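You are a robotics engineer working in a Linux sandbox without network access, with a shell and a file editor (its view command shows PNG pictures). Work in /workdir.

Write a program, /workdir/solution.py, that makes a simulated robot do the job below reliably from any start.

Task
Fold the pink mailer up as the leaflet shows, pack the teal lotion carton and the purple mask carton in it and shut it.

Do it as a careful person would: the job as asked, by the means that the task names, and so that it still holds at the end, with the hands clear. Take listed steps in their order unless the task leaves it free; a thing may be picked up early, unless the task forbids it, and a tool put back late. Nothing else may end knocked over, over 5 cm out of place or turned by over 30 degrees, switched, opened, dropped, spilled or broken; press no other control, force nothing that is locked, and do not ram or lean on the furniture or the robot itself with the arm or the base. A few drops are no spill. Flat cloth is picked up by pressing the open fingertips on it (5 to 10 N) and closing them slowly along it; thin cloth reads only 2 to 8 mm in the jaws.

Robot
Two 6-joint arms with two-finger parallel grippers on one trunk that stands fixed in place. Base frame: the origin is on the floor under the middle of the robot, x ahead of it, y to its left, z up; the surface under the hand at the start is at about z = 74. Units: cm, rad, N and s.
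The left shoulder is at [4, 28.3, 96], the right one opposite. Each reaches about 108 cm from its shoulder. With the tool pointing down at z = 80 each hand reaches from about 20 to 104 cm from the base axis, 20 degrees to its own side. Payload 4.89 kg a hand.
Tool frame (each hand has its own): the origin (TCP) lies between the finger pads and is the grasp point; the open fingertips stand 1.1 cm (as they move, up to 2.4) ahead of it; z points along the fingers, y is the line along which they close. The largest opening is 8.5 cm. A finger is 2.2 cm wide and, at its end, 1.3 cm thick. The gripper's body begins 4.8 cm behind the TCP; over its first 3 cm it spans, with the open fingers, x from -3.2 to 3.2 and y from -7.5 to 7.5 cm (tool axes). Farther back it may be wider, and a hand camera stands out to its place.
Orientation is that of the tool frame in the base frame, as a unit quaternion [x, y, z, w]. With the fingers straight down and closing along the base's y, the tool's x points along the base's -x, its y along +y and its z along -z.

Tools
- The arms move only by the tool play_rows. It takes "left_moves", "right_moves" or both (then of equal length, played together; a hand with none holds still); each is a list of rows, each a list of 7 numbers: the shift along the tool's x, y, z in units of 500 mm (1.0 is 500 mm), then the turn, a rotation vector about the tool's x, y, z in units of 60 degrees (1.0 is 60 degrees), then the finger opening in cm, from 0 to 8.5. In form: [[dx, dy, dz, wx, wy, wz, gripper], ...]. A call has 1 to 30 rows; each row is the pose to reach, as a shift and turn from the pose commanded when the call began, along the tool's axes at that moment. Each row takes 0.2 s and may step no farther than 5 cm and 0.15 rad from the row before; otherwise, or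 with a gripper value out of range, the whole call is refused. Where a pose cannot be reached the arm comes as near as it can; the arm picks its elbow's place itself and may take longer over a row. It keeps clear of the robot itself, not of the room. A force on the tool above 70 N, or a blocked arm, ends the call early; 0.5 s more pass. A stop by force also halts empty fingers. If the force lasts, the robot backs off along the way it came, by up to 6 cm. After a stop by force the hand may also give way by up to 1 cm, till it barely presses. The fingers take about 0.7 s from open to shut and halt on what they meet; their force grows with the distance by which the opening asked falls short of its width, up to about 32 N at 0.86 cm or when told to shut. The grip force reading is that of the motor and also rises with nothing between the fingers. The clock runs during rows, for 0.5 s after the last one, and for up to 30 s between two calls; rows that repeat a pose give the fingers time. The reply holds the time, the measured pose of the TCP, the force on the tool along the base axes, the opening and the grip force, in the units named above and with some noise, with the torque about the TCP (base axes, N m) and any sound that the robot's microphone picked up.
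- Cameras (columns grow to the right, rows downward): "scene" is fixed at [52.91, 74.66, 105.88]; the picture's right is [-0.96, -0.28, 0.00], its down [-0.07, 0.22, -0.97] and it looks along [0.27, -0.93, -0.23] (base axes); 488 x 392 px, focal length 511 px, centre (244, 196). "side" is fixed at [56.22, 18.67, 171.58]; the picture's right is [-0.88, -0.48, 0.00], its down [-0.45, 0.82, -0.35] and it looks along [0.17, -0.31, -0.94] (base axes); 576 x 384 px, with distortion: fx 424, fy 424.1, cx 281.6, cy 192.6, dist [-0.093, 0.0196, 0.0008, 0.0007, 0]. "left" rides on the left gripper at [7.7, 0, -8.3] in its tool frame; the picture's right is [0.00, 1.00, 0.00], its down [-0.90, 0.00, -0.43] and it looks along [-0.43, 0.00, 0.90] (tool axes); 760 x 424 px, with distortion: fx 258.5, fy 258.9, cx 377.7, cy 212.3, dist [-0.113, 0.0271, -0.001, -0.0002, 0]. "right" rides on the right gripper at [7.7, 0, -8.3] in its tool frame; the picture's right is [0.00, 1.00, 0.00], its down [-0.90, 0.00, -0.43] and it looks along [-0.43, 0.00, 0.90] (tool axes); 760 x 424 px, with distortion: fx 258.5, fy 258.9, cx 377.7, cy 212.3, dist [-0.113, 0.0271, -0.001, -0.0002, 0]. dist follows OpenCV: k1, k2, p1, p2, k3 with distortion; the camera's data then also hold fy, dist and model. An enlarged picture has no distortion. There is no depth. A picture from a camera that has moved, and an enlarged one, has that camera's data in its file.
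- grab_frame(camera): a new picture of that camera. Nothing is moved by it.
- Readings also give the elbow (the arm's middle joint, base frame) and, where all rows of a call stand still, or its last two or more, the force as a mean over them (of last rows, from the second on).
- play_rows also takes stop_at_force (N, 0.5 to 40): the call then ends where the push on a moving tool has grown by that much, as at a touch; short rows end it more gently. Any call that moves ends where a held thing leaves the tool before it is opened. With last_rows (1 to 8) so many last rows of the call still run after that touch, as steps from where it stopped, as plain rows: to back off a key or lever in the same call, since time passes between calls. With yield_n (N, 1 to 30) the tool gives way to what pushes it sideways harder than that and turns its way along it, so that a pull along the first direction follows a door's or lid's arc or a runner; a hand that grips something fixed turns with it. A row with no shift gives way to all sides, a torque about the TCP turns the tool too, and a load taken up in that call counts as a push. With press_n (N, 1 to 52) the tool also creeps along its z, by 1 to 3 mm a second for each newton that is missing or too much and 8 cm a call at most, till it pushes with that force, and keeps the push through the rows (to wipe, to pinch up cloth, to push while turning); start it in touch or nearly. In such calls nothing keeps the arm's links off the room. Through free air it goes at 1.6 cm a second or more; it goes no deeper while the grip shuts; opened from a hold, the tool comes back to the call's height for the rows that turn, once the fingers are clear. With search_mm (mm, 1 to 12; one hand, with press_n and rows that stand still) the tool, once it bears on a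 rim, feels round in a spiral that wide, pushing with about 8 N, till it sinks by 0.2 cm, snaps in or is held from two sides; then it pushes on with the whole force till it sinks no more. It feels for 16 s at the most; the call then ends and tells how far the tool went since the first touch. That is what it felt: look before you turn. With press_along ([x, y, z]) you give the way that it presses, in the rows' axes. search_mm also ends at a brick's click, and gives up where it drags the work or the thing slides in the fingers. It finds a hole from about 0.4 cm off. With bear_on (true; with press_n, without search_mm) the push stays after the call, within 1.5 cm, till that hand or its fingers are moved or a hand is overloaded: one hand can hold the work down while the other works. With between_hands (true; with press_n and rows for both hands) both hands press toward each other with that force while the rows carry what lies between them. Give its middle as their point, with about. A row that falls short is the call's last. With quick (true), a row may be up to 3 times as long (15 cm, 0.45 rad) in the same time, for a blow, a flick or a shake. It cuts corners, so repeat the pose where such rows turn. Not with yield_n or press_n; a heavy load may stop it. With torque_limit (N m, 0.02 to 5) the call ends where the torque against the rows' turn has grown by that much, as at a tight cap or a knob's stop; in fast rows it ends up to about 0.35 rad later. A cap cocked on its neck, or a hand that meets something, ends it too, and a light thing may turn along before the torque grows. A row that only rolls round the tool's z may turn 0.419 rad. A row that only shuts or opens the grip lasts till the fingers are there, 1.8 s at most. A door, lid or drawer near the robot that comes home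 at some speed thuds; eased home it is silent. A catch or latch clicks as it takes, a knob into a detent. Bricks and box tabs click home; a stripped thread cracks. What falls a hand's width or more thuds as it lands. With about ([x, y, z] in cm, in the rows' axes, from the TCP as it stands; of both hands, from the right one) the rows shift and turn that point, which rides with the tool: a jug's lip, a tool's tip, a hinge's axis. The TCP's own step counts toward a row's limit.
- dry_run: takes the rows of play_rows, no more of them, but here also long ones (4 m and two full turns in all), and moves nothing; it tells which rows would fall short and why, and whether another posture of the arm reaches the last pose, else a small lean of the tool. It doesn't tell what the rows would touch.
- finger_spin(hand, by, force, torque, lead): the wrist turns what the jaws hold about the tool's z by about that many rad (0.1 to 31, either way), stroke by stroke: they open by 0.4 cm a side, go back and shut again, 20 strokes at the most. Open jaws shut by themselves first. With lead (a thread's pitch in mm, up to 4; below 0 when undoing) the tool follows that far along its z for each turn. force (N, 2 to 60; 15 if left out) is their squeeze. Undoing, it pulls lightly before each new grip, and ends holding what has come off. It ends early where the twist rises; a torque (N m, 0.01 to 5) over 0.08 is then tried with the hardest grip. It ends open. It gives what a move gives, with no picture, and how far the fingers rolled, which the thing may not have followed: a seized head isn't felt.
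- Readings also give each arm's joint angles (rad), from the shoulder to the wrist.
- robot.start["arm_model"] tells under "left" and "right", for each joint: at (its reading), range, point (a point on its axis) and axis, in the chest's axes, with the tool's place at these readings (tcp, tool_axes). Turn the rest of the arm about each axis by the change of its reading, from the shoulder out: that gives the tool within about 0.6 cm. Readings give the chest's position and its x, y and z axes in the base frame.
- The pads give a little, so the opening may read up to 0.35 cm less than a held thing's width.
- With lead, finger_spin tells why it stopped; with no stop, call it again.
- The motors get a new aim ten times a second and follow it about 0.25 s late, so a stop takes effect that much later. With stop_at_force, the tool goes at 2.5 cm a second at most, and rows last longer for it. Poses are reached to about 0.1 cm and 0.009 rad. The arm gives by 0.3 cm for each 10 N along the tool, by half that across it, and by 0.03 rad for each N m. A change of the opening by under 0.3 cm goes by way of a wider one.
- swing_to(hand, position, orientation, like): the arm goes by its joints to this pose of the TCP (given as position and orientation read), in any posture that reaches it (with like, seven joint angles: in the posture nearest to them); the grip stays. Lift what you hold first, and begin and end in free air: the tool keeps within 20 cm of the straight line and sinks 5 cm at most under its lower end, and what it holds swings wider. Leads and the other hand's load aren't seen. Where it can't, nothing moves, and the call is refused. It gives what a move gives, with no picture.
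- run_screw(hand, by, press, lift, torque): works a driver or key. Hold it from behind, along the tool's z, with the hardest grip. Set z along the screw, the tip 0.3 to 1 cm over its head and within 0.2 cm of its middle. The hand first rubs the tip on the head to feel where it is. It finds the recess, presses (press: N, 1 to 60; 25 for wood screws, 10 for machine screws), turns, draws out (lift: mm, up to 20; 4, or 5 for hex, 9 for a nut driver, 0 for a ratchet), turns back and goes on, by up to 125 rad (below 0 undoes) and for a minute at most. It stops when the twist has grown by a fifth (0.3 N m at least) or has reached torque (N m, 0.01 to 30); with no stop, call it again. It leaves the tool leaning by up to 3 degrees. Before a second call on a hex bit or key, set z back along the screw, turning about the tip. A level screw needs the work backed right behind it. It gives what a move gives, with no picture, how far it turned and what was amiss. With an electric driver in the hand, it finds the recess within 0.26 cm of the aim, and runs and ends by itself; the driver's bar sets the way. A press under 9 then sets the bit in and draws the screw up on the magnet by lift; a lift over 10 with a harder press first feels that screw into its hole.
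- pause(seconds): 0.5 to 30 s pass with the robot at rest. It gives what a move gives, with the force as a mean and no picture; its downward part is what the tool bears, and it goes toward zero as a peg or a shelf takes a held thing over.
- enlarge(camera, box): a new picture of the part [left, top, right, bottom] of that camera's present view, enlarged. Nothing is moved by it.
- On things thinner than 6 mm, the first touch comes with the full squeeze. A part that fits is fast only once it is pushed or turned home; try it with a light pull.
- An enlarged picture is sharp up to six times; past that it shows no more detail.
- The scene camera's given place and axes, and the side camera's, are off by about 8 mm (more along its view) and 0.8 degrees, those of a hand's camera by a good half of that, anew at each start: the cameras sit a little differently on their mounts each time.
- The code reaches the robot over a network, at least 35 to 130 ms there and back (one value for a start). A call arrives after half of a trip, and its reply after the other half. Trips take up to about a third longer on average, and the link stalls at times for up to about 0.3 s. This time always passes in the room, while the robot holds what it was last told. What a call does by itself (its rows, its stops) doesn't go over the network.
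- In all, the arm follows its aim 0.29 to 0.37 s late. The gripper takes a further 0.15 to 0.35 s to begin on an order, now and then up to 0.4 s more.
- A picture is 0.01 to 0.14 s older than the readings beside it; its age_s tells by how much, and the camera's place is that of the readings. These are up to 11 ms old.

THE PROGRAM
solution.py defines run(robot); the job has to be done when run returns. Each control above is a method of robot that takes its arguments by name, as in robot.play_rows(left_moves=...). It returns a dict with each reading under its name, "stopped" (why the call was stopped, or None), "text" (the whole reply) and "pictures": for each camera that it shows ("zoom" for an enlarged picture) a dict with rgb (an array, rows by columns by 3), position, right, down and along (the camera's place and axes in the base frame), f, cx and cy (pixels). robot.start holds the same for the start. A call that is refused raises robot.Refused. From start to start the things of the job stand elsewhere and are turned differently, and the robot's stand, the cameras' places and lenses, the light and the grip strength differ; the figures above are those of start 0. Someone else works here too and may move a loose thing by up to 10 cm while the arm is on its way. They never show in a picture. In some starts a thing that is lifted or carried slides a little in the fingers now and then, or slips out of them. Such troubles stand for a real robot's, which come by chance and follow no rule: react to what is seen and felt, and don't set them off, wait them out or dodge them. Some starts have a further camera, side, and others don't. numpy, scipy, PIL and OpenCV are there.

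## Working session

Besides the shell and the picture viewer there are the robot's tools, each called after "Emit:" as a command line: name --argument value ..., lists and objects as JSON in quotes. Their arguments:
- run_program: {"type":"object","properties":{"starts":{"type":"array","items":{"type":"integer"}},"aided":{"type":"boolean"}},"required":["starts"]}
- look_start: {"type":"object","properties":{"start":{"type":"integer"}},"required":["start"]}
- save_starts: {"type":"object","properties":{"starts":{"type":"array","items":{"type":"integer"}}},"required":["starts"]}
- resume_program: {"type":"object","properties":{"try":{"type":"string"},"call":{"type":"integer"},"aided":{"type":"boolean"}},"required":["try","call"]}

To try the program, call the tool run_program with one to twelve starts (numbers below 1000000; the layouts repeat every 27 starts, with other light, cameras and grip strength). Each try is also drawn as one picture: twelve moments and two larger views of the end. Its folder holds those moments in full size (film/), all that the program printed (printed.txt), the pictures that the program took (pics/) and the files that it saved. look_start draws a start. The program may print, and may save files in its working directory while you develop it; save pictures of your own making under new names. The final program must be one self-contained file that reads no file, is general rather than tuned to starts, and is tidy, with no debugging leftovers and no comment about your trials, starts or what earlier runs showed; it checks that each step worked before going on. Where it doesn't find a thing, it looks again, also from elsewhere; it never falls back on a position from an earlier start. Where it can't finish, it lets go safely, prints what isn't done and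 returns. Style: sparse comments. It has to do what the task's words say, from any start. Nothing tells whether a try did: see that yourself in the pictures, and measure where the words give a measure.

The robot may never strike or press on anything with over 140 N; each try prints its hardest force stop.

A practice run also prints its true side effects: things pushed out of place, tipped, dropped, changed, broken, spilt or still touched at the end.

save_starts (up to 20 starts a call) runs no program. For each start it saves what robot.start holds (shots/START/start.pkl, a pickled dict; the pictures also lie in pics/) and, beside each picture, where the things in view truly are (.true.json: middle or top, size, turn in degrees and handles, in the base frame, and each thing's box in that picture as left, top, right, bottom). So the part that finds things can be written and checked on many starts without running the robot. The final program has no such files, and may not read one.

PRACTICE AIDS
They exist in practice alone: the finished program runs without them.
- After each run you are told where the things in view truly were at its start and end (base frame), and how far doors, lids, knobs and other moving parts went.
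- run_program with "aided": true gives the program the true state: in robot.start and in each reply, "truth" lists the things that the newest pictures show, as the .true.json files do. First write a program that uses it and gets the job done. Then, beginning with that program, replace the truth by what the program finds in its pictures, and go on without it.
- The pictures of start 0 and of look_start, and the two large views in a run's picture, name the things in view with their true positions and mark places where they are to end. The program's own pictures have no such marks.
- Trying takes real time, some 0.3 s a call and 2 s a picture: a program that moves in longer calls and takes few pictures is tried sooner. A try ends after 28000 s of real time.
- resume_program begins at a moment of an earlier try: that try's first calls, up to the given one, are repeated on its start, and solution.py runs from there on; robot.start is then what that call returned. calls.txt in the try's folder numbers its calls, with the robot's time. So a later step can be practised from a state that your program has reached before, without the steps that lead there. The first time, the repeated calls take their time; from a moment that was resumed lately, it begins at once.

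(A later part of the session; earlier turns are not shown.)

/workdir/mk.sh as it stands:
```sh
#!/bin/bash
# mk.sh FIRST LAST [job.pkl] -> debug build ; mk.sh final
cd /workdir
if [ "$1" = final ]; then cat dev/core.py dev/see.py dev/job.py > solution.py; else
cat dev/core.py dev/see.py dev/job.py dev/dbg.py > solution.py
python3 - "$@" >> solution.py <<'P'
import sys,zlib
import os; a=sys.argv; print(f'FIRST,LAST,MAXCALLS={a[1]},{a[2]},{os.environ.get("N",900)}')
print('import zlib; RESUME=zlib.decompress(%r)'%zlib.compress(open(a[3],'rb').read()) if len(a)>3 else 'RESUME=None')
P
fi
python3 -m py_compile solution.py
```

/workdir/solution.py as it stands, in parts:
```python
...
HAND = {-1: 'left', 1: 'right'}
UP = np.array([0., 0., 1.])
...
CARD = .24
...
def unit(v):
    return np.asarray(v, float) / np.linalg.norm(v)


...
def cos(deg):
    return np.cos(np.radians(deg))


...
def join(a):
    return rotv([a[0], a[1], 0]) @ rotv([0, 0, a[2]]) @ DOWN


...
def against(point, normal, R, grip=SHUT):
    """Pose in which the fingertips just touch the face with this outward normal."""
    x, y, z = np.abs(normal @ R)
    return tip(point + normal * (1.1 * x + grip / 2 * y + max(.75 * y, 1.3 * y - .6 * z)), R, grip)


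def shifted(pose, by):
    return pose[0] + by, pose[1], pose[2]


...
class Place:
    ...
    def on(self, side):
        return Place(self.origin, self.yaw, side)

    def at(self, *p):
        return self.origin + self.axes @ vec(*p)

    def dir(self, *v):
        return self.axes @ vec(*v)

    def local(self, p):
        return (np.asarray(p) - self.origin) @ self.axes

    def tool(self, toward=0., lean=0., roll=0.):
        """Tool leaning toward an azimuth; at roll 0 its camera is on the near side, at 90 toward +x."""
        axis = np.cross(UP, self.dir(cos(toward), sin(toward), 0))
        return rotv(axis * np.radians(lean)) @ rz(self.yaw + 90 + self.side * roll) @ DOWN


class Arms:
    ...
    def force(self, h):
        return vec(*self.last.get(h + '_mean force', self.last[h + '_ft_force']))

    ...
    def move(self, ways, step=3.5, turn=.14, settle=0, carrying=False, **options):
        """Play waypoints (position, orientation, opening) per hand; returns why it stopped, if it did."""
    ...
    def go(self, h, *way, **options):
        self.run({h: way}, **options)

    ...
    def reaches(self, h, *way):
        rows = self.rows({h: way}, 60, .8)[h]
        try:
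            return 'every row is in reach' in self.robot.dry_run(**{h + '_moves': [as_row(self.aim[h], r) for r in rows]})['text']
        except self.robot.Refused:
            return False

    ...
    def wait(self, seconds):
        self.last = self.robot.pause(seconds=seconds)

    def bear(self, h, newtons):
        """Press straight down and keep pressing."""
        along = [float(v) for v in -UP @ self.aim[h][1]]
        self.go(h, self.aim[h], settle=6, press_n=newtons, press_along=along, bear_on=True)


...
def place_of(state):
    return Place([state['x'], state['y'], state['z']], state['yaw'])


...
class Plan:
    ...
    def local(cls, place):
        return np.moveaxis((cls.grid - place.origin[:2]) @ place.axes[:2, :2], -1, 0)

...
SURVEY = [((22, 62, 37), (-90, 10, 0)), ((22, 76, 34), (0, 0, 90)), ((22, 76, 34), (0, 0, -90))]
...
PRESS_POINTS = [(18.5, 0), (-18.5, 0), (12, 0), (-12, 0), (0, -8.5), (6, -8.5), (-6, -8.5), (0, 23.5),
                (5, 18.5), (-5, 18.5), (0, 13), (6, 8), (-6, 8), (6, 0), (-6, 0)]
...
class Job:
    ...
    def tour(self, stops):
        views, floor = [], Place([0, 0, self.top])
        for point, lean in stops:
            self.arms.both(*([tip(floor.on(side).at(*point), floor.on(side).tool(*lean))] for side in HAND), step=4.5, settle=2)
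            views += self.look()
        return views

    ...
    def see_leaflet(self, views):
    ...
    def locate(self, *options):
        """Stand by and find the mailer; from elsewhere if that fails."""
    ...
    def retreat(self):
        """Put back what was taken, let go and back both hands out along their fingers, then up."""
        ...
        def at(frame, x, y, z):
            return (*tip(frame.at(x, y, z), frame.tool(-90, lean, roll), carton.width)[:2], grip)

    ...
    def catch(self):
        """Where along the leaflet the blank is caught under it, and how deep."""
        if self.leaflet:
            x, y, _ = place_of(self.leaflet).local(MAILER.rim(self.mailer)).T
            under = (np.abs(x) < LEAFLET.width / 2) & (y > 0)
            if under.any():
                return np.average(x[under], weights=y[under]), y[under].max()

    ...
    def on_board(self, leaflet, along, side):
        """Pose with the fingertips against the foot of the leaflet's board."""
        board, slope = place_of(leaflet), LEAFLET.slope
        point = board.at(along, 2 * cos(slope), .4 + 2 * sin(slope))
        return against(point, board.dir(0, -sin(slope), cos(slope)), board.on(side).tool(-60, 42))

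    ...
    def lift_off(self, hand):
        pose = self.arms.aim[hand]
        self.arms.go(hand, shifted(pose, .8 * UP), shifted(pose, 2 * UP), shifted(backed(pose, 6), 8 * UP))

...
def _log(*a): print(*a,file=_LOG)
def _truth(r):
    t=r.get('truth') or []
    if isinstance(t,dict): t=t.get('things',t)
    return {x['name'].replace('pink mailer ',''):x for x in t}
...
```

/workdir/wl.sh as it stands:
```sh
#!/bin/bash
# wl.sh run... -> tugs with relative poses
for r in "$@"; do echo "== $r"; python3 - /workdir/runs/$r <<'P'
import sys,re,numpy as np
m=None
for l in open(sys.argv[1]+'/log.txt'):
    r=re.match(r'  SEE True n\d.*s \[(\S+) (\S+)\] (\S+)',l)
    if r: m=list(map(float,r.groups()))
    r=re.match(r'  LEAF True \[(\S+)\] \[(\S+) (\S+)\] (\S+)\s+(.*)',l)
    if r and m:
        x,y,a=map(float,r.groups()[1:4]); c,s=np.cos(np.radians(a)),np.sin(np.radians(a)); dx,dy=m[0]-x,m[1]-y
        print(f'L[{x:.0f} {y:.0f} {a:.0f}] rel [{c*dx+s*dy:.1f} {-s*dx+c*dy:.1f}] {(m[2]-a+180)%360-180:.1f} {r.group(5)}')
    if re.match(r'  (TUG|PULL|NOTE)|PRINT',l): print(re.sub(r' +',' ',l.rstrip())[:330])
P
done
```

```bash
cd /workdir; cat > dev/x6.py <<'E'

def _look(self):
    self.locate()
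    return self.see_leaflet(self.views) or self.see_leaflet(self.tour(SURVEY[:1]))
def _tr(self):
    m = _truth(self.arms.last).get('pink mailer')
    return f"{m['centre'][0]},{m['centre'][1]},{m['yaw']:.0f}" if m else ''
def _levers(self, anchors):
    board, (along, _) = place_of(self.leaflet), self.catch()
    for a in anchors:
        for s in range(-19, 20, 2):
            line = (board.at(s, 0, 0) - a) * [1, 1, 0]
            if unit(line) @ board.dir(0, 1, 0) > cos(22) and np.linalg.norm(line) > 18:
                yield np.cross(board.at(along, 0, 0) - a, unit(line))[2], a, s, unit(line)
def _heave(self, want):
    arms, blank = self.arms, place_of(self.mailer)
    anchors = [p for p in (blank.at(x, y, CARD) for x, y in PRESS_POINTS) if p[0] > self.edge + 2.5]
    for d, a, s, u in sorted(_levers(self, anchors), key=lambda o: abs(o[0] - want))[:12]:
        side = 1 if place_of(self.leaflet).at(s, 0, 0)[1] < 0 else -1
        pusher, hand = HAND[side], HAND[-side]
        pose, hold = self.on_board(self.leaflet, s, side), against(a, UP, self.spot.on(-side).tool(-20, 25))
        if arms.reaches(pusher, shifted(pose, 8 * UP), shifted(pose, 2 * u)) and arms.reaches(hand, hold): break
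    else: raise SystemExit('no option')
    arms.go(hand, shifted(hold, 10 * UP), shifted(hold, 1 * UP), settle=1)
    arms.bear(hand, 50)
    arms.go(pusher, shifted(pose, -5 * u + 10 * UP), shifted(pose, -1.5 * u), step=3)
    out, x = [], []
    for k in range(9):
        why = arms.move({pusher: [arms.aim[pusher]]}, settle=9, press_n=20 if k < 1 else 46, press_along=[float(v) for v in u @ pose[1]], bear_on=True)
        x.append((arms.pose(pusher)[0] - pose[0]) @ u)
        out.append(f"{x[-1]:.2f} A{arms.force(hand) @ u:.0f},{arms.force(hand)[2]:.0f} B{-arms.force(pusher) @ u:.0f} [{_tr(self)}]" + ('!' if why else ''))
        if why or x[-1] > 4.5 or k > 3 and x[-1] - x[-3] < .08: break
    _log(f'  PULL d{d:.0f} s{s} a{blank.local(a)[:2].round(0)}', ' | '.join(out))
    arms.aim[pusher] = (*arms.pose(pusher), 0)
    arms.move({pusher: [shifted(arms.aim[pusher], -2 * u), shifted(pose, -6 * u + 10 * UP)]}, step=2)
    self.lift_off(hand)
def _fb(self):
    if self.edge < 55 and abs(self.mailer['y'] + 4) < 3:
        self.arms.wait(30); self.arms.wait(30); _look(self)
    for k in range(4):
        if not self.catch(): raise SystemExit('FREE')
        try: _heave(self, 16 * (-1) ** k)
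        except Trouble as t:
            _log('  NOTE', t); self.retreat()
        _look(self)
    raise SystemExit('caught' if self.catch() else 'FREE')
Job.free_blank = _fb
E
N=170 ./mk.sh 0 1 && cat dev/x6.py >> solution.py && python3 -m py_compile solution.py
```

```text
(no output)
```

Emit:
run_program --starts '[4,13,17,18,23]' --aided true

```text
start 4: the program crashed; ended at 250 s after 84 calls; force stops 0; side effects: none; picture: runs/052_start4/film.png
truly, at the start (base frame, cm): pink mailer middle [73.4, -2.7, 74.2], turned -25.0 degrees; teal lotion carton middle [73.1, 35.2, 74.9], turned -97.0 degrees; pink mailer inside top [73.6, -2.4, 74.4], turned -25.0 degrees; purple mask carton middle [79.9, -31.2, 74.9], turned 82.0 degrees; pink mailer left lid wing middle [71.4, 16.2, 74.3], turned to -0.0 degrees (shut 90.0, open 0.0); pink mailer left back ear middle [67.2, 9.2, 74.3], turned to -0.0 degrees (shut 90.0, open 0.0); pink mailer left inner wall middle [56.7, 5.2, 74.3], turned to 0.0 degrees (shut 90.0, open 0.0); pink mailer left wall top middle [59.6, 3.8, 74.2], turned to 0.1 degrees (shut 90.0, open 0.0); pink mailer left outer wall middle [62.7, 2.4, 74.2], turned to 0.1 degrees (shut 90.0, open 0.0); pink mailer lid middle [80.4, 12.0, 74.3], turned to -0.5 degrees (shut 90.0, open 0.0); pink mailer back wall middle [77.0, 4.7, 74.3], turned to -1.1 degrees (shut 90.0, open 0.0); pink mailer front wall middle [69.9, -10.1, 74.2], turned to 1.1 degrees (shut 90.0, open 0.0); pink mailer tuck flap middle [83.7, 18.9, 74.2], turned to 0.0 degrees (shut 90.0, open 0.0); pink mailer left front ear middle [60.3, -5.4, 74.2], turned to 0.2 degrees (shut 90.0, open 0.0); clamp bar middle [73.0, 44.8, 75.4], turned 0.0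 degrees; pink mailer right front ear middle [79.7, -14.6, 74.2], turned to 0.2 degrees (shut 90.0, open 0.0)
truly, at the end (base frame, cm): pink mailer middle [82.2, -11.4, 74.1], turned 1.0 degrees; teal lotion carton middle [73.1, 35.2, 74.9], turned -97.0 degrees; pink mailer inside top [82.2, -11.0, 74.3], turned 1.0 degrees; purple mask carton middle [79.9, -31.2, 74.9], turned 82.0 degrees; pink mailer left inner wall middle [63.6, -11.7, 74.2], turned to 0.1 degrees (shut 90.0, open 0.0); pink mailer left front ear middle [71.6, -19.6, 74.2], turned to 0.1 degrees (shut 90.0, open 0.0); pink mailer left wall top middle [66.9, -11.6, 74.2], turned to 0.0 degrees (shut 90.0, open 0.0); pink mailer left outer wall middle [70.3, -11.6, 74.2], turned to 0.1 degrees (shut 90.0, open 0.0); clamp bar middle [73.0, 44.8, 75.4], turned 0.0 degrees; pink mailer left lid wing middle [72.0, 4.7, 74.2], turned to 0.4 degrees (shut 90.0, open 0.0); pink mailer left back ear middle [71.3, -3.5, 74.2], turned to 0.2 degrees (shut 90.0, open 0.0); teal colour bowl middle [65.3, -53.0, 76.6], turned 20.0 degrees; clamp bar middle [73.0, 49.0, 75.4], turned 0.0 degrees; pink mailer front wall middle [82.3, -19.6, 74.2], turned to 0.0 degrees (shut 90.0, open 0.0); bar rest middle [73.0, 49.0, 74.5], turned 0.0 degrees; pink mailer tuck flap middle [81.8, 12.5, 74.2], turned to 0.2 degrees (shut 90.0, open 0.0)
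truly, parts that move: pink mailer left lid wing turns from 90 (shut) to 0 (open) degrees: -0 at the start, -0 to 0.4 on the way, 0.4 at the end; pink mailer left back ear turns from 90 (shut) to 0 (open) degrees: -0 at the start, -0 to 0.6 on the way, 0.2 at the end; pink mailer left inner wall turns from 90 (shut) to 0 (open) degrees: 0 at the start, 0 to 0.1 on the way, 0.1 at the end; pink mailer left wall top turns from 90 (shut) to 0 (open) degrees: 0.1 at the start, 0 to 0.1 on the way, 0 at the end; pink mailer left outer wall turns from 90 (shut) to 0 (open) degrees: 0.1 at the start, 0 to 0.2 on the way, 0.1 at the end; pink mailer lid turns from 90 (shut) to 0 (open) degrees: -0.5 at the start, -0.5 to 0.2 on the way, -0 at the end; pink mailer back wall turns from 90 (shut) to 0 (open) degrees: -1.1 at the start, -1.1 to 0 on the way, 0 at the end; pink mailer front wall turns from 90 (shut) to 0 (open) degrees: 1.1 at the start, 0 to 1.2 on the way, 0 at the end
caught

start 13: the program crashed; ended at 136 s after 71 calls; force stops 0; side effects: none; picture: runs/052_start13/film.png
truly, at the start (base frame, cm): pink mailer middle [77.7, 0.1, 74.2], turned -127.0 degrees; teal lotion carton middle [69.3, 29.1, 74.9], turned -63.0 degrees; pink mailer inside top [78.0, -0.1, 74.4], turned -127.0 degrees; purple mask carton middle [77.3, -27.7, 74.9], turned -30.0 degrees; pink mailer left front ear middle [77.7, 13.6, 74.2], turned to -0.0 degrees (shut 90.0, open 0.0); clamp bar middle [73.0, 54.8, 75.4], turned 0.0 degrees; teal colour bowl middle [65.3, -43.0, 76.6], turned 20.0 degrees; tint tray middle [67.5, -69.0, 76.6], turned -90.0 degrees; pink mailer front wall middle [71.1, 5.1, 74.2], turned to 0.1 degrees (shut 90.0, open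 0.0); clamp bar middle [73.0, 59.0, 75.4], turned 0.0 degrees; bar rest middle [73.0, 59.0, 74.5], turned 0.0 degrees; pink mailer left wall top middle [86.9, 12.3, 74.2], turned to 0.2 degrees (shut 90.0, open 0.0); pink mailer left inner wall middle [88.9, 14.9, 74.2], turned to 0.4 degrees (shut 90.0, open 0.0); pink mailer left outer wall middle [84.8, 9.6, 74.2], turned to -0.7 degrees (shut 90.0, open 0.0)
truly, at the end (base frame, cm): pink mailer middle [85.7, -0.8, 74.2], turned -121.0 degrees; teal lotion carton middle [69.3, 29.1, 74.9], turned -63.0 degrees; pink mailer inside top [86.1, -1.0, 74.4], turned -121.0 degrees; purple mask carton middle [77.3, -27.7, 74.9], turned -30.0 degrees; teal colour bowl middle [65.3, -43.0, 76.6], turned 20.0 degrees; pink mailer right inner wall middle [76.1, -16.7, 74.2], turned to 0.1 degrees (shut 90.0, open 0.0); pink mailer right wall top middle [77.8, -13.8, 74.2], turned to 0.6 degrees (shut 90.0, open 0.0); pink mailer right front ear middle [73.3, -5.8, 74.2], turned to 0.0 degrees (shut 90.0, open 0.0); pink mailer right outer wall middle [79.6, -11.0, 74.2], turned to -0.2 degrees (shut 90.0, open 0.0); pink colour bowl middle [82.3, -44.0, 76.6], turned -20.0 degrees; clamp bar middle [73.0, 54.8, 75.4], turned 0.0 degrees; pink mailer left front ear middle [84.4, 12.6, 74.2], turned to 0.5 degrees (shut 90.0, open 0.0); pink mailer right back ear middle [87.0, -14.1, 74.3], turned to 0.3 degrees (shut 90.0, open 0.0); pink mailer front wall middle [78.8, 3.5, 74.2], turned to 0.6 degrees (shut 90.0, open 0.0); clamp bar middle [73.0, 59.0, 75.4], turned 0.0 degrees; bar rest middle [73.0, 59.0, 74.5], turned 0.0 degrees
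truly, parts that move: pink mailer left front ear turns from 90 (shut) to 0 (open) degrees: -0 at the start, -0 to 0.5 on the way, 0.5 at the end; pink mailer front wall turns from 90 (shut) to 0 (open) degrees: 0.1 at the start, -0.1 to 0.7 on the way, 0.6 at the end; pink mailer left wall top turns from 90 (shut) to 0 (open) degrees: 0.2 at the start, 0.1 to 0.2 on the way, 0.1 at the end; pink mailer left inner wall turns from 90 (shut) to 0 (open) degrees: 0.4 at the start, 0.3 to 0.4 on the way, 0.3 at the end; pink mailer left outer wall turns from 90 (shut) to 0 (open) degrees: -0.7 at the start, -0.7 to 0.4 on the way, 0.2 at the end; pink mailer right inner wall turns from 90 (shut) to 0 (open) degrees: 0.1 at the start, 0.1 to 0.1 on the way, 0.1 at the end; pink mailer right wall top turns from 90 (shut) to 0 (open) degrees: 0.2 at the start, 0.2 to 2.1 on the way, 0.6 at the end; pink mailer right outer wall turns from 90 (shut) to 0 (open) degrees: -0.1 at the start, -0.2 to 0.4 on the way, -0.2 at the end
no option

start 17: the program crashed; ended at 172 s after 75 calls; force stops 1, the hardest at 70 N; side effects: none; picture: runs/052_start17/film.png
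truly, at the start (base frame, cm): pink mailer middle [79.0, 14.4, 74.3], turned -81.0 degrees; teal lotion carton middle [70.0, 39.8, 74.9], turned -93.0 degrees; pink mailer inside top [79.4, 14.5, 74.4], turned -81.0 degrees; purple mask carton middle [67.3, -12.7, 74.9], turned -46.0 degrees; pink mailer left inner wall middle [76.1, 32.8, 74.3], turned to -0.0 degrees (shut 90.0, open 0.0); pink mailer left front ear middle [69.4, 23.8, 74.2], turned to -0.0 degrees (shut 90.0, open 0.0); pink mailer left wall top middle [76.6, 29.5, 74.3], turned to -0.1 degrees (shut 90.0, open 0.0); clamp bar middle [78.0, 59.8, 75.4], turned 0.0 degrees; pink mailer right front ear middle [72.6, 2.5, 74.2], turned to 0.1 degrees (shut 90.0, open 0.0); pink mailer left outer wall middle [77.1, 26.2, 74.3], turned to -0.4 degrees (shut 90.0, open 0.0); clamp bar middle [78.0, 64.0, 75.4], turned 0.0 degrees; bar rest middle [78.0, 64.0, 74.5], turned 0.0 degrees; clamp bar middle [78.0, 68.2, 75.4], turned 0.0 degrees; pink mailer front wall middle [70.9, 13.1, 74.2], turned to 0.0 degrees (shut 90.0, open 0.0); pink mailer right inner wall middle [81.8, -4.0, 74.2], turned to -0.0 degrees (shut 90.0, open 0.0); pink mailer right wall top middle [81.3, -0.7, 74.2], turned to -0.0 degrees (shut 90.0, open 0.0)
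truly, at the end (base frame, cm): pink mailer middle [88.0, 13.2, 74.3], turned -77.0 degrees; teal lotion carton middle [70.0, 39.8, 74.9], turned -93.0 degrees; pink mailer inside top [88.4, 13.3, 74.4], turned -77.0 degrees; purple mask carton middle [67.3, -12.7, 74.9], turned -46.0 degrees; teal colour bowl middle [70.3, -38.0, 76.6], turned 20.0 degrees; pink mailer left front ear middle [77.7, 21.9, 74.2], turned to 0.1 degrees (shut 90.0, open 0.0); pink mailer left inner wall middle [83.8, 31.3, 74.2], turned to -0.0 degrees (shut 90.0, open 0.0); pink mailer left wall top middle [84.6, 28.1, 74.3], turned to 0.0 degrees (shut 90.0, open 0.0); pink mailer left outer wall middle [85.3, 24.8, 74.3], turned to -0.7 degrees (shut 90.0, open 0.0); pink mailer front wall middle [80.0, 11.4, 74.2], turned to 0.7 degrees (shut 90.0, open 0.0); pink mailer right front ear middle [82.6, 1.0, 74.2], turned to 0.7 degrees (shut 90.0, open 0.0); clamp bar middle [78.0, 59.8, 75.4], turned 0.0 degrees; pink colour bowl middle [87.3, -39.0, 76.6], turned -20.0 degrees; pink mailer left back ear middle [93.4, 25.5, 74.4], turned to -0.0 degrees (shut 90.0, open 0.0); clamp bar middle [78.0, 64.0, 75.4], turned 0.0 degrees; bar rest middle [78.0, 64.0, 74.5], turned 0.0 degrees
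truly, parts that move: pink mailer left inner wall turns from 90 (shut) to 0 (open) degrees: -0 at the start, -0 to -0 on the way, -0 at the end; pink mailer left front ear turns from 90 (shut) to 0 (open) degrees: -0 at the start, -0 to 0.1 on the way, 0.1 at the end; pink mailer left wall top turns from 90 (shut) to 0 (open) degrees: -0.1 at the start, -0.1 to -0 on the way, 0 at the end; pink mailer right front ear turns from 90 (shut) to 0 (open) degrees: 0.1 at the start, 0.1 to 0.7 on the way, 0.7 at the end; pink mailer left outer wall turns from 90 (shut) to 0 (open) degrees: -0.4 at the start, -0.8 to 0.4 on the way, -0.7 at the end; pink mailer front wall turns from 90 (shut) to 0 (open) degrees: 0 at the start, 0 to 1 on the way, 0.7 at the end; pink mailer right inner wall turns from 90 (shut) to 0 (open) degrees: -0 at the start, -0 to -0 on the way, -0 at the end; pink mailer right wall top turns from 90 (shut) to 0 (open) degrees: -0 at the start, -0 to -0 on the way, -0 at the end
caught

start 18: the program crashed; ended at 171 s after 72 calls; force stops 0; side effects: none; picture: runs/052_start18/film.png
truly, at the start (base frame, cm): pink mailer middle [79.7, -14.8, 74.3], turned -17.0 degrees; teal lotion carton middle [72.8, 18.6, 74.9], turned -29.0 degrees; pink mailer inside top [79.8, -14.4, 74.4], turned -17.0 degrees; purple mask carton middle [70.1, -33.6, 74.9], turned -5.0 degrees; pink mailer left lid wing middle [75.0, 3.6, 74.5], turned to -0.0 degrees (shut 90.0, open 0.0); pink mailer left inner wall middle [61.9, -9.4, 74.3], turned to -0.0 degrees (shut 90.0, open 0.0); pink mailer left back ear middle [71.8, -4.0, 74.4], turned to -0.0 degrees (shut 90.0, open 0.0); pink mailer left wall top middle [65.1, -10.4, 74.3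], turned to -0.0 degrees (shut 90.0, open 0.0); teal colour bowl middle [65.3, -48.0, 76.6], turned 20.0 degrees; pink mailer left front ear middle [67.1, -19.4, 74.2], turned to 0.0 degrees (shut 90.0, open 0.0); pink mailer left outer wall middle [68.3, -11.4, 74.3], turned to -0.0 degrees (shut 90.0, open 0.0); pink mailer front wall middle [77.3, -22.6, 74.2], turned to 0.6 degrees (shut 90.0, open 0.0); pink mailer lid middle [84.4, 0.7, 74.5], turned to -0.0 degrees (shut 90.0, open 0.0); pink mailer tuck flap middle [86.7, 8.0, 74.5], turned to -0.0 degrees (shut 90.0, open 0.0); pink mailer back wall middle [82.1, -7.0, 74.4], turned to -0.4 degrees (shut 90.0, open 0.0); pink colour bowl middle [82.3, -49.0, 76.6], turned -20.0 degrees
truly, at the end (base frame, cm): pink mailer middle [86.9, -14.7, 74.2], turned -14.0 degrees; teal lotion carton middle [72.8, 18.6, 74.9], turned -29.0 degrees; pink mailer inside top [87.0, -14.4, 74.4], turned -14.0 degrees; purple mask carton middle [70.1, -33.6, 74.9], turned -5.0 degrees; pink mailer left inner wall middle [68.9, -10.2, 74.2], turned to -0.0 degrees (shut 90.0, open 0.0); pink mailer left front ear middle [74.5, -19.9, 74.2], turned to 1.2 degrees (shut 90.0, open 0.0); teal colour bowl middle [65.3, -48.0, 76.6], turned 20.0 degrees; pink mailer left wall top middle [72.1, -11.0, 74.2], turned to -0.0 degrees (shut 90.0, open 0.0); pink mailer left outer wall middle [75.4, -11.8, 74.2], turned to 0.2 degrees (shut 90.0, open 0.0); clamp bar middle [73.0, 49.8, 75.4], turned 0.0 degrees; pink mailer front wall middle [84.9, -22.7, 74.2], turned to 0.6 degrees (shut 90.0, open 0.0); pink mailer left back ear middle [78.5, -4.3, 74.3], turned to 0.7 degrees (shut 90.0, open 0.0); clamp bar middle [73.0, 54.0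, 75.4], turned 0.0 degrees; bar rest middle [73.0, 54.0, 74.5], turned 0.0 degrees; pink colour bowl middle [82.3, -49.0, 76.6], turned -20.0 degrees; pink mailer left lid wing middle [81.3, 3.5, 74.2], turned to 0.9 degrees (shut 90.0, open 0.0)
truly, parts that move: pink mailer left lid wing turns from 90 (shut) to 0 (open) degrees: -0 at the start, -0 to 0.9 on the way, 0.9 at the end; pink mailer left inner wall turns from 90 (shut) to 0 (open) degrees: -0 at the start, -0 to -0 on the way, -0 at the end; pink mailer left back ear turns from 90 (shut) to 0 (open) degrees: -0 at the start, -0 to 0.7 on the way, 0.7 at the end; pink mailer left wall top turns from 90 (shut) to 0 (open) degrees: -0 at the start, -0 to -0 on the way, -0 at the end; pink mailer left front ear turns from 90 (shut) to 0 (open) degrees: 0 at the start, -0.2 to 1.2 on the way, 1.2 at the end; pink mailer left outer wall turns from 90 (shut) to 0 (open) degrees: -0 at the start, -0 to 0.4 on the way, 0.2 at the end; pink mailer front wall turns from 90 (shut) to 0 (open) degrees: 0.6 at the start, 0.4 to 1.2 on the way, 0.6 at the end; pink mailer lid turns from 90 (shut) to 0 (open) degrees: -0 at the start, -0 to 1.9 on the way, 0.7 at the end
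caught

start 23: the program crashed; ended at 163 s after 74 calls; force stops 2, the hardest at 70 N; side effects: none; picture: runs/052_start23/film.png
truly, at the start (base frame, cm): pink mailer middle [80.5, 20.6, 74.3], turned -137.0 degrees; teal lotion carton middle [70.3, 46.1, 74.9], turned 68.0 degrees; pink mailer inside top [80.8, 20.3, 74.5], turned -137.0 degrees; purple mask carton middle [67.7, -4.5, 74.9], turned -128.0 degrees; clamp bar middle [73.0, 54.8, 75.4], turned 0.0 degrees; pink mailer right inner wall middle [66.8, 8.0, 74.2], turned to 0.1 degrees (shut 90.0, open 0.0); clamp bar middle [73.0, 59.0, 75.4], turned 0.0 degrees; bar rest middle [73.0, 59.0, 74.5], turned 0.0 degrees; pink mailer right wall top middle [69.2, 10.2, 74.2], turned to 0.1 degrees (shut 90.0, open 0.0); pink mailer front wall middle [75.0, 26.6, 74.3], turned to 0.0 degrees (shut 90.0, open 0.0); clamp bar middle [73.0, 63.2, 75.4], turned 0.0 degrees; pink mailer right front ear middle [67.1, 19.2, 74.2], turned to 1.1 degrees (shut 90.0, open 0.0); pink mailer right outer wall middle [71.7, 12.5, 74.2], turned to 1.0 degrees (shut 90.0, open 0.0); pink mailer left front ear middle [82.9, 33.8, 74.5], turned to -0.0 degrees (shut 90.0, open 0.0); pink mailer right back ear middle [78.0, 7.3, 74.2], turned to 1.2 degrees (shut 90.0, open 0.0); pink mailer right lid wing middle [84.2, 1.9, 74.2], turned to 0.7 degrees (shut 90.0, open 0.0)
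truly, at the end (base frame, cm): pink mailer middle [89.7, 25.6, 74.2], turned -158.0 degrees; teal lotion carton middle [70.3, 46.1, 74.9], turned 68.0 degrees; pink mailer inside top [89.9, 25.2, 74.3], turned -158.0 degrees; purple mask carton middle [67.7, -4.5, 74.9], turned -128.0 degrees; teal colour bowl middle [65.3, -43.0, 76.6], turned 20.0 degrees; pink mailer right inner wall middle [72.5, 18.7, 74.2], turned to 0.1 degrees (shut 90.0, open 0.0); pink mailer right front ear middle [76.8, 29.1, 74.2], turned to 0.8 degrees (shut 90.0, open 0.0); pink mailer right wall top middle [75.6, 19.9, 74.2], turned to 0.0 degrees (shut 90.0, open 0.0); pink mailer right outer wall middle [78.7, 21.2, 74.2], turned to 0.1 degrees (shut 90.0, open 0.0); clamp bar middle [73.0, 54.8, 75.4], turned 0.0 degrees; pink mailer right back ear middle [82.8, 14.1, 74.2], turned to 0.9 degrees (shut 90.0, open 0.0); pink colour bowl middle [82.3, -44.0, 76.6], turned -20.0 degrees; pink mailer front wall middle [86.7, 33.2, 74.2], turned to 0.1 degrees (shut 90.0, open 0.0); clamp bar middle [73.0, 59.0, 75.4], turned 0.0 degrees; bar rest middle [73.0, 59.0, 74.5], turned 0.0 degrees
truly, parts that move: pink mailer right inner wall turns from 90 (shut) to 0 (open) degrees: 0.1 at the start, 0 to 0.4 on the way, 0.1 at the end; pink mailer right wall top turns from 90 (shut) to 0 (open) degrees: 0.1 at the start, -0.4 to 0.3 on the way, 0 at the end; pink mailer front wall turns from 90 (shut) to 0 (open) degrees: 0 at the start, 0 to 0.1 on the way, 0.1 at the end; pink mailer right front ear turns from 90 (shut) to 0 (open) degrees: 1.1 at the start, 0.8 to 1.7 on the way, 0.8 at the end; pink mailer right outer wall turns from 90 (shut) to 0 (open) degrees: 1 at the start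, -0.1 to 1.2 on the way, 0.1 at the end; pink mailer left front ear turns from 90 (shut) to 0 (open) degrees: -0 at the start, -0 to 1.5 on the way, 0.7 at the end; pink mailer right back ear turns from 90 (shut) to 0 (open) degrees: 1.2 at the start, 0.9 to 1.3 on the way, 0.9 at the end; pink mailer right lid wing turns from 90 (shut) to 0 (open) degrees: 0.7 at the start, 0.2 to 0.7 on the way, 0.2 at the end
caught
```

```bash
cd /workdir; ./wl.sh 052_start{4,13,17,18,23} | cut -c1-300
```

```text
== 052_start4
L[93 -17 -88] rel [-12.6 -17.3] 67.4 [-6.5  4.3]
L[93 -17 -89] rel [-6.1 -16.2] 89.4 [-6.   5.3]
 PULL d13 s-19 a[-6. 8.] -0.50 A-7,49 B15 [77.2,-10.8,0] | 1.01 A12,47 B34 [78.3,-10.7,0] | 1.97 A16,47 B40 [79.2,-10.5,-1] | 2.13 A18,48 B44 [79.3,-10.5,-1] | 2.19 A21,48 B45 [79.4,-10.5,-1] | 2.22 A21,48 B46 [79.4,-10.5,-1] | 2.25 A22,48 B46 [79.4,-10.5,-1]
L[95 -17 -90] rel [-5.7 -16.2] 89.7 [-5.6  5.3]
 PULL d-16 s11 a[-6. -8.] -0.31 A-8,49 B14 [78.6,-10.9,0] | 1.19 A11,47 B33 [79.6,-11.2,1] | 2.18 A17,47 B39 [80.4,-11.5,2] | 2.36 A17,48 B44 [80.5,-11.5,2] | 2.47 A19,48 B46 [80.6,-11.5,2] | 2.51 A20,48 B46 [80.6,-11.5,2] | 2.54 A20,48 B46 [80.6,-11.5,2]
L[96 -17 -89] rel [-6.2 -16.1] 89.2 [-5.9  5.4]
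 PULL d13 s-19 a[-6. 8.] -0.07 A-7,48 B14 [79.8,-11.1,0] | 1.35 A11,47 B34 [80.9,-11.0,0] | 2.23 A16,48 B40 [81.7,-10.8,0] | 2.40 A19,48 B45 [81.8,-10.8,-1] | 2.46 A20,48 B46 [81.8,-10.8,-1] | 2.47 A21,48 B46 [81.9,-10.8,-1]
L[97 -17 -90] rel [-5.9 -16.2] 89.7 [-5.8  5.3]
 PULL d-16 s11 a[-6. -9.] -0.22 A-9,48 B13 [81.0,-11.1,0] | 1.33 A10,47 B33 [82.1,-11.4,1] | 2.41 A16,48 B39 [83.0,-11.7,2] | 2.58 A18,47 B44 [83.1,-11.8,2] | 2.67 A19,48 B46 [83.1,-11.8,2] | 2.72 A20,49 B45 [83.2,-11.8,2] | 2.74 A20,49 B45 [83.2,-11.8,2]
L[99 -18 -89] rel [-6.4 -16.5] 89.8 [-6.3  5. ]
== 052_start13
L[97 10 -89] rel [9.8 -20.1] -37.2 [16.3  4.7]
 PULL d16 s-1 a[ 6. -9.] 0.60 A-8,49 B12 [77.9,-0.4,-126] | 2.40 A9,48 B32 [79.0,-0.1,-127] | 3.55 A14,48 B39 [79.7,0.1,-127] | 4.40 A15,50 B41 [80.1,0.2,-127] | 5.59 A13,48 B39 [80.8,0.5,-127]
L[101 10 -94] rel [11.4 -20.6] -32.3 [16.9  5. ]
 PULL d-2 s19 a[12. -0.] -0.37 A-7,49 B14 [80.4,0.1,-126] | 0.95 A11,47 B34 [81.5,0.2,-126] | 2.08 A15,48 B38 [82.5,0.2,-126] | 3.03 A16,47 B39 [83.4,0.2,-125] | 3.71 A16,48 B40 [83.9,0.1,-125] | 4.37 A15,49 B42 [84.5,0.0,-124] | 5.71 A15,49 B38 [85.5,-0.5,-123]
L[106 11 -91] rel [11.9 -19.9] -31.7 [16.7  5.8]
 PULL d16 s1 a[-6. -8.] 0.11 A-5,48 B14 [85.8,-0.4,-122] | 0.28 A-2,48 B43 [85.9,-0.5,-122] | 0.28 A-1,49 B46 [85.9,-0.5,-122] | 0.29 A-0,49 B46 [85.9,-0.5,-122] | 0.29 A-0,49 B46 [85.9,-0.5,-122]
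L[106 11 -89] rel [11.2 -20.5] -32.7 [16.7  5.1]
== 052_start17
L[95 -0 -102] rel [-11.0 -19.1] 21.2 [-13.9   7.7]
 PULL d5 s-19 a[-6. -0.] 0.28 A-6,48 B11 [79.2,14.5,-81] | 1.51 A9,47 B33 [80.1,14.5,-82] | 2.35 A14,48 B39 [81.0,14.4,-82] | 3.24 A15,48 B39 [81.8,14.4,-82] | 4.13 A15,48 B38 [82.6,14.3,-82] | 5.06 A15,48 B38 [83.5,14.2,-83]
L[99 -1 -103] rel [-10.8 -19.2] 21.8 [-13.9   7.6]
 PULL d-16 s3 a[-0. -9.] 0.11 A-7,50 B13 [83.1,14.2,-81] | 1.70 A11,47 B35 [84.0,13.7,-80] | 2.54 A18,48 B42 [84.3,13.6,-80] | 3.04 A22,49 B43 [84.5,13.5,-80] | 3.37 A25,48 B44 [84.6,13.5,-80] | 3.70 A26,48 B45 [84.6,13.5,-80] | 4.00 A28,49 B45 [84.7,13.4,-80] | 4.31 A28,50 B45 [84.7,13.4,-80] | 4.7
L[103 -2 -95] rel [-13.2 -19.6] 16.2 [-14.6   7.4]
 PULL d4 s-19 a[-6. -0.] 0.65 A-5,48 B9 [85.1,13.4,-79] | 2.24 A13,48 B31 [86.3,13.4,-80] | 3.46 A20,48 B36 [87.4,13.4,-81] | 4.66 A22,48 B35 [88.5,13.3,-81]
L[106 -1 -94] rel [-13.3 -19.6] 15.9 [-14.5   7.3]
 PULL d-18 s5 a[ 6. -8.] 0.44 A-6,49 B12 [87.9,13.2,-77] | 0.96 A4,48 B24 [88.2,13.1,-77]!
L[107 -1 -93] rel [-13.4 -20.0] 15.9 [-14.7   7. ]
== 052_start18
L[99 -4 -86] rel [9.7 -19.7] 68.5 [14.3  2. ]
 PULL d16 s-3 a[-5. 18.] 0.85 A-11,50 B9 [80.0,-14.8,-16] | 2.92 A6,48 B31 [81.2,-15.0,-15] | 4.80 A11,48 B35 [81.9,-15.2,-15]
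L[102 -3 -93] rel [12.7 -20.2] 78.3 [14.8  1.7]
 PULL d-4 s19 a[-6. -8.] -1.23 A-6,48 B16 [81.6,-15.0,-15] | 0.03 A11,47 B34 [82.7,-15.0,-14] | 0.89 A16,48 B39 [83.5,-15.1,-14] | 1.06 A20,47 B44 [83.7,-15.1,-15] | 1.19 A21,48 B45 [83.7,-15.1,-15] | 1.47 A21,49 B44 [83.9,-15.1,-15] | 1.78 A21,49 B44 [84.2,-15.1,-15] | 2.38 A21,49 B41 [84.7,-15.1,-
L[104 -3 -87] rel [10.7 -19.6] 72.1 [14.5  2.2]
 PULL d15 s-1 a[-6. 8.] 0.30 A-8,48 B11 [85.2,-15.0,-15] | 1.33 A7,47 B27 [85.9,-14.9,-14]!
L[104 -3 -89] rel [11.5 -19.6] 74.5 [14.8  2.3]
 PULL d-4 s19 a[-0. -8.] -1.02 A-7,48 B16 [85.5,-14.9,-14] | 0.27 A10,48 B33 [86.6,-14.9,-14] | 0.99 A14,48 B40 [87.3,-14.9,-14] | 1.19 A15,48 B45 [87.4,-14.9,-14] | 1.19 A15,48 B46 [87.4,-14.9,-14] | 1.19 A15,47 B46 [87.5,-14.9,-14]
L[105 -3 -86] rel [10.7 -19.1] 72.0 [14.9  2.7]
== 052_start23
L[102 7 -90] rel [-13.5 -21.6] -50.6 [-3.5  0.2]
 PULL d15 s-19 a[-0. -8.] -0.09 A-5,49 B11 [81.6,21.1,-141] | 0.31 A-1,49 B18 [82.2,21.2,-142]!
L[104 7 -88] rel [-16.1 -20.1] -56.3 [-7.9  1. ]
 PULL d-11 s3 a[19. -0.] 0.61 A-8,50 B9 [84.2,23.0,-146] | 0.94 A-1,48 B44 [84.6,23.0,-147] | 1.06 A2,48 B45 [84.8,23.1,-146] | 1.23 A2,49 B45 [85.1,23.1,-146] | 1.49 A3,49 B45 [85.5,23.0,-147] | 1.62 A5,48 B52 [85.6,23.0,-147]!
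L[106 6 -86] rel [-19.1 -17.9] -63.5 [-8.7  2. ]
 PULL d10 s-19 a[6. 0.] 0.40 A-2,47 B11 [88.5,25.6,-156] | 1.84 A13,47 B33 [89.2,25.7,-156] | 1.86 A13,49 B46 [89.2,25.8,-156] | 1.86 A11,49 B46 [89.2,25.8,-156] | 1.86 A9,49 B46 [89.2,25.8,-156]
L[106 5 -86] rel [-21.8 -15.1] -71.2 [-9.5  3.2]
 PULL d-6 s-3 a[19. -0.] 0.21 A-5,49 B11 [89.5,26.1,-158] | 0.81 A2,48 B43 [90.2,25.9,-159] | 0.87 A3,47 B46 [90.3,25.9,-159] | 0.88 A3,47 B46 [90.3,25.9,-159] | 0.88 A3,47 B45 [90.3,25.9,-159]
 NOTE a move was stopped: out of reach
L[106 5 -87] rel [-22.0 -15.2] -70.9 [-9.7  3.1]
```

```bash
cd /workdir && ls && ls dev runs | head -100 && wc -l dev/core.py dev/see.py dev/job.py && cat mk.sh
```

```text
__pycache__
c1.py
c2.py
chk.py
ck2.py
clr.py
dev
geo.py
last.sh
lay.py
leaflets.pkl
lg.sh
m.png
m1.png
m1_1.png
m1_2.png
m2.png
mk.sh
mock.py
mont.py
o27.py
ortho.py
pics
reach.py
rel.py
runs
shots
solution.py
st.sh
start0
summ.py
t1.py
t10.py
t11.py
t12.py
t2.py
t3.py
t4.py
t5.py
t6.py
t7.py
t8.py
t9.py
tb.py
v1.py
vt.py
wl.sh
dev:
aid.py
core.py
dbg.py
e1.py
e2.py
e3.py
e4.py
e5.py
e6.py
e7.py
e8.py
e9.py
job.py
job_v44.py
job_v47.py
kin.py
lib0.py
main.py
p1.py
s1.py
s2.py
see.py
steps.py
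steps_old.py
x1.py
x2.py
x3.py
x4.py
x5.py
x6.py

runs:
003_start1
004_start7
005_start6
006_start7
007_start7
008_start7
009_start7
010_start7
011_start7
012_start7
013_start5
014_start5
015_start5
016_start5
017_start5
018_start5
019_start5
020_start5
021_start5
022_start5
023_start5
024_start5
025_start5
026_start5
027_start5
028_start5
029_start5
030_start5
031_start13
031_start17
031_start2
031_start23
032_start5
033_start17
034_start17
035_start0
035_start13
035_start22
035_start23
036_start22
037_start0
038_start0
039_start0
040_start0
041_start5
041_start9
042_start5
043_start5
044_start0
044_start12
044_start13
044_start17
044_start21
044_start22
044_start4
044_start5
044_start9
045_start9
046_start1
046_start10
046_start12
046_start15
046_start2
046_start3
046_start7
046_start8
047_start1
  221 dev/core.py
  320 dev/see.py
  818 dev/job.py
 1359 total
#!/bin/bash
# mk.sh FIRST LAST [job.pkl] -> debug build ; mk.sh final
cd /workdir
if [ "$1" = final ]; then cat dev/core.py dev/see.py dev/job.py > solution.py; else
cat dev/core.py dev/see.py dev/job.py dev/dbg.py > solution.py
python3 - "$@" >> solution.py <<'P'
import sys,zlib
import os; a=sys.argv; print(f'FIRST,LAST,MAXCALLS={a[1]},{a[2]},{os.environ.get("N",900)}')
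print('import zlib; RESUME=zlib.decompress(%r)'%zlib.compress(open(a[3],'rb').read()) if len(a)>3 else 'RESUME=None')
P
fi
python3 -m py_compile solution.py
```

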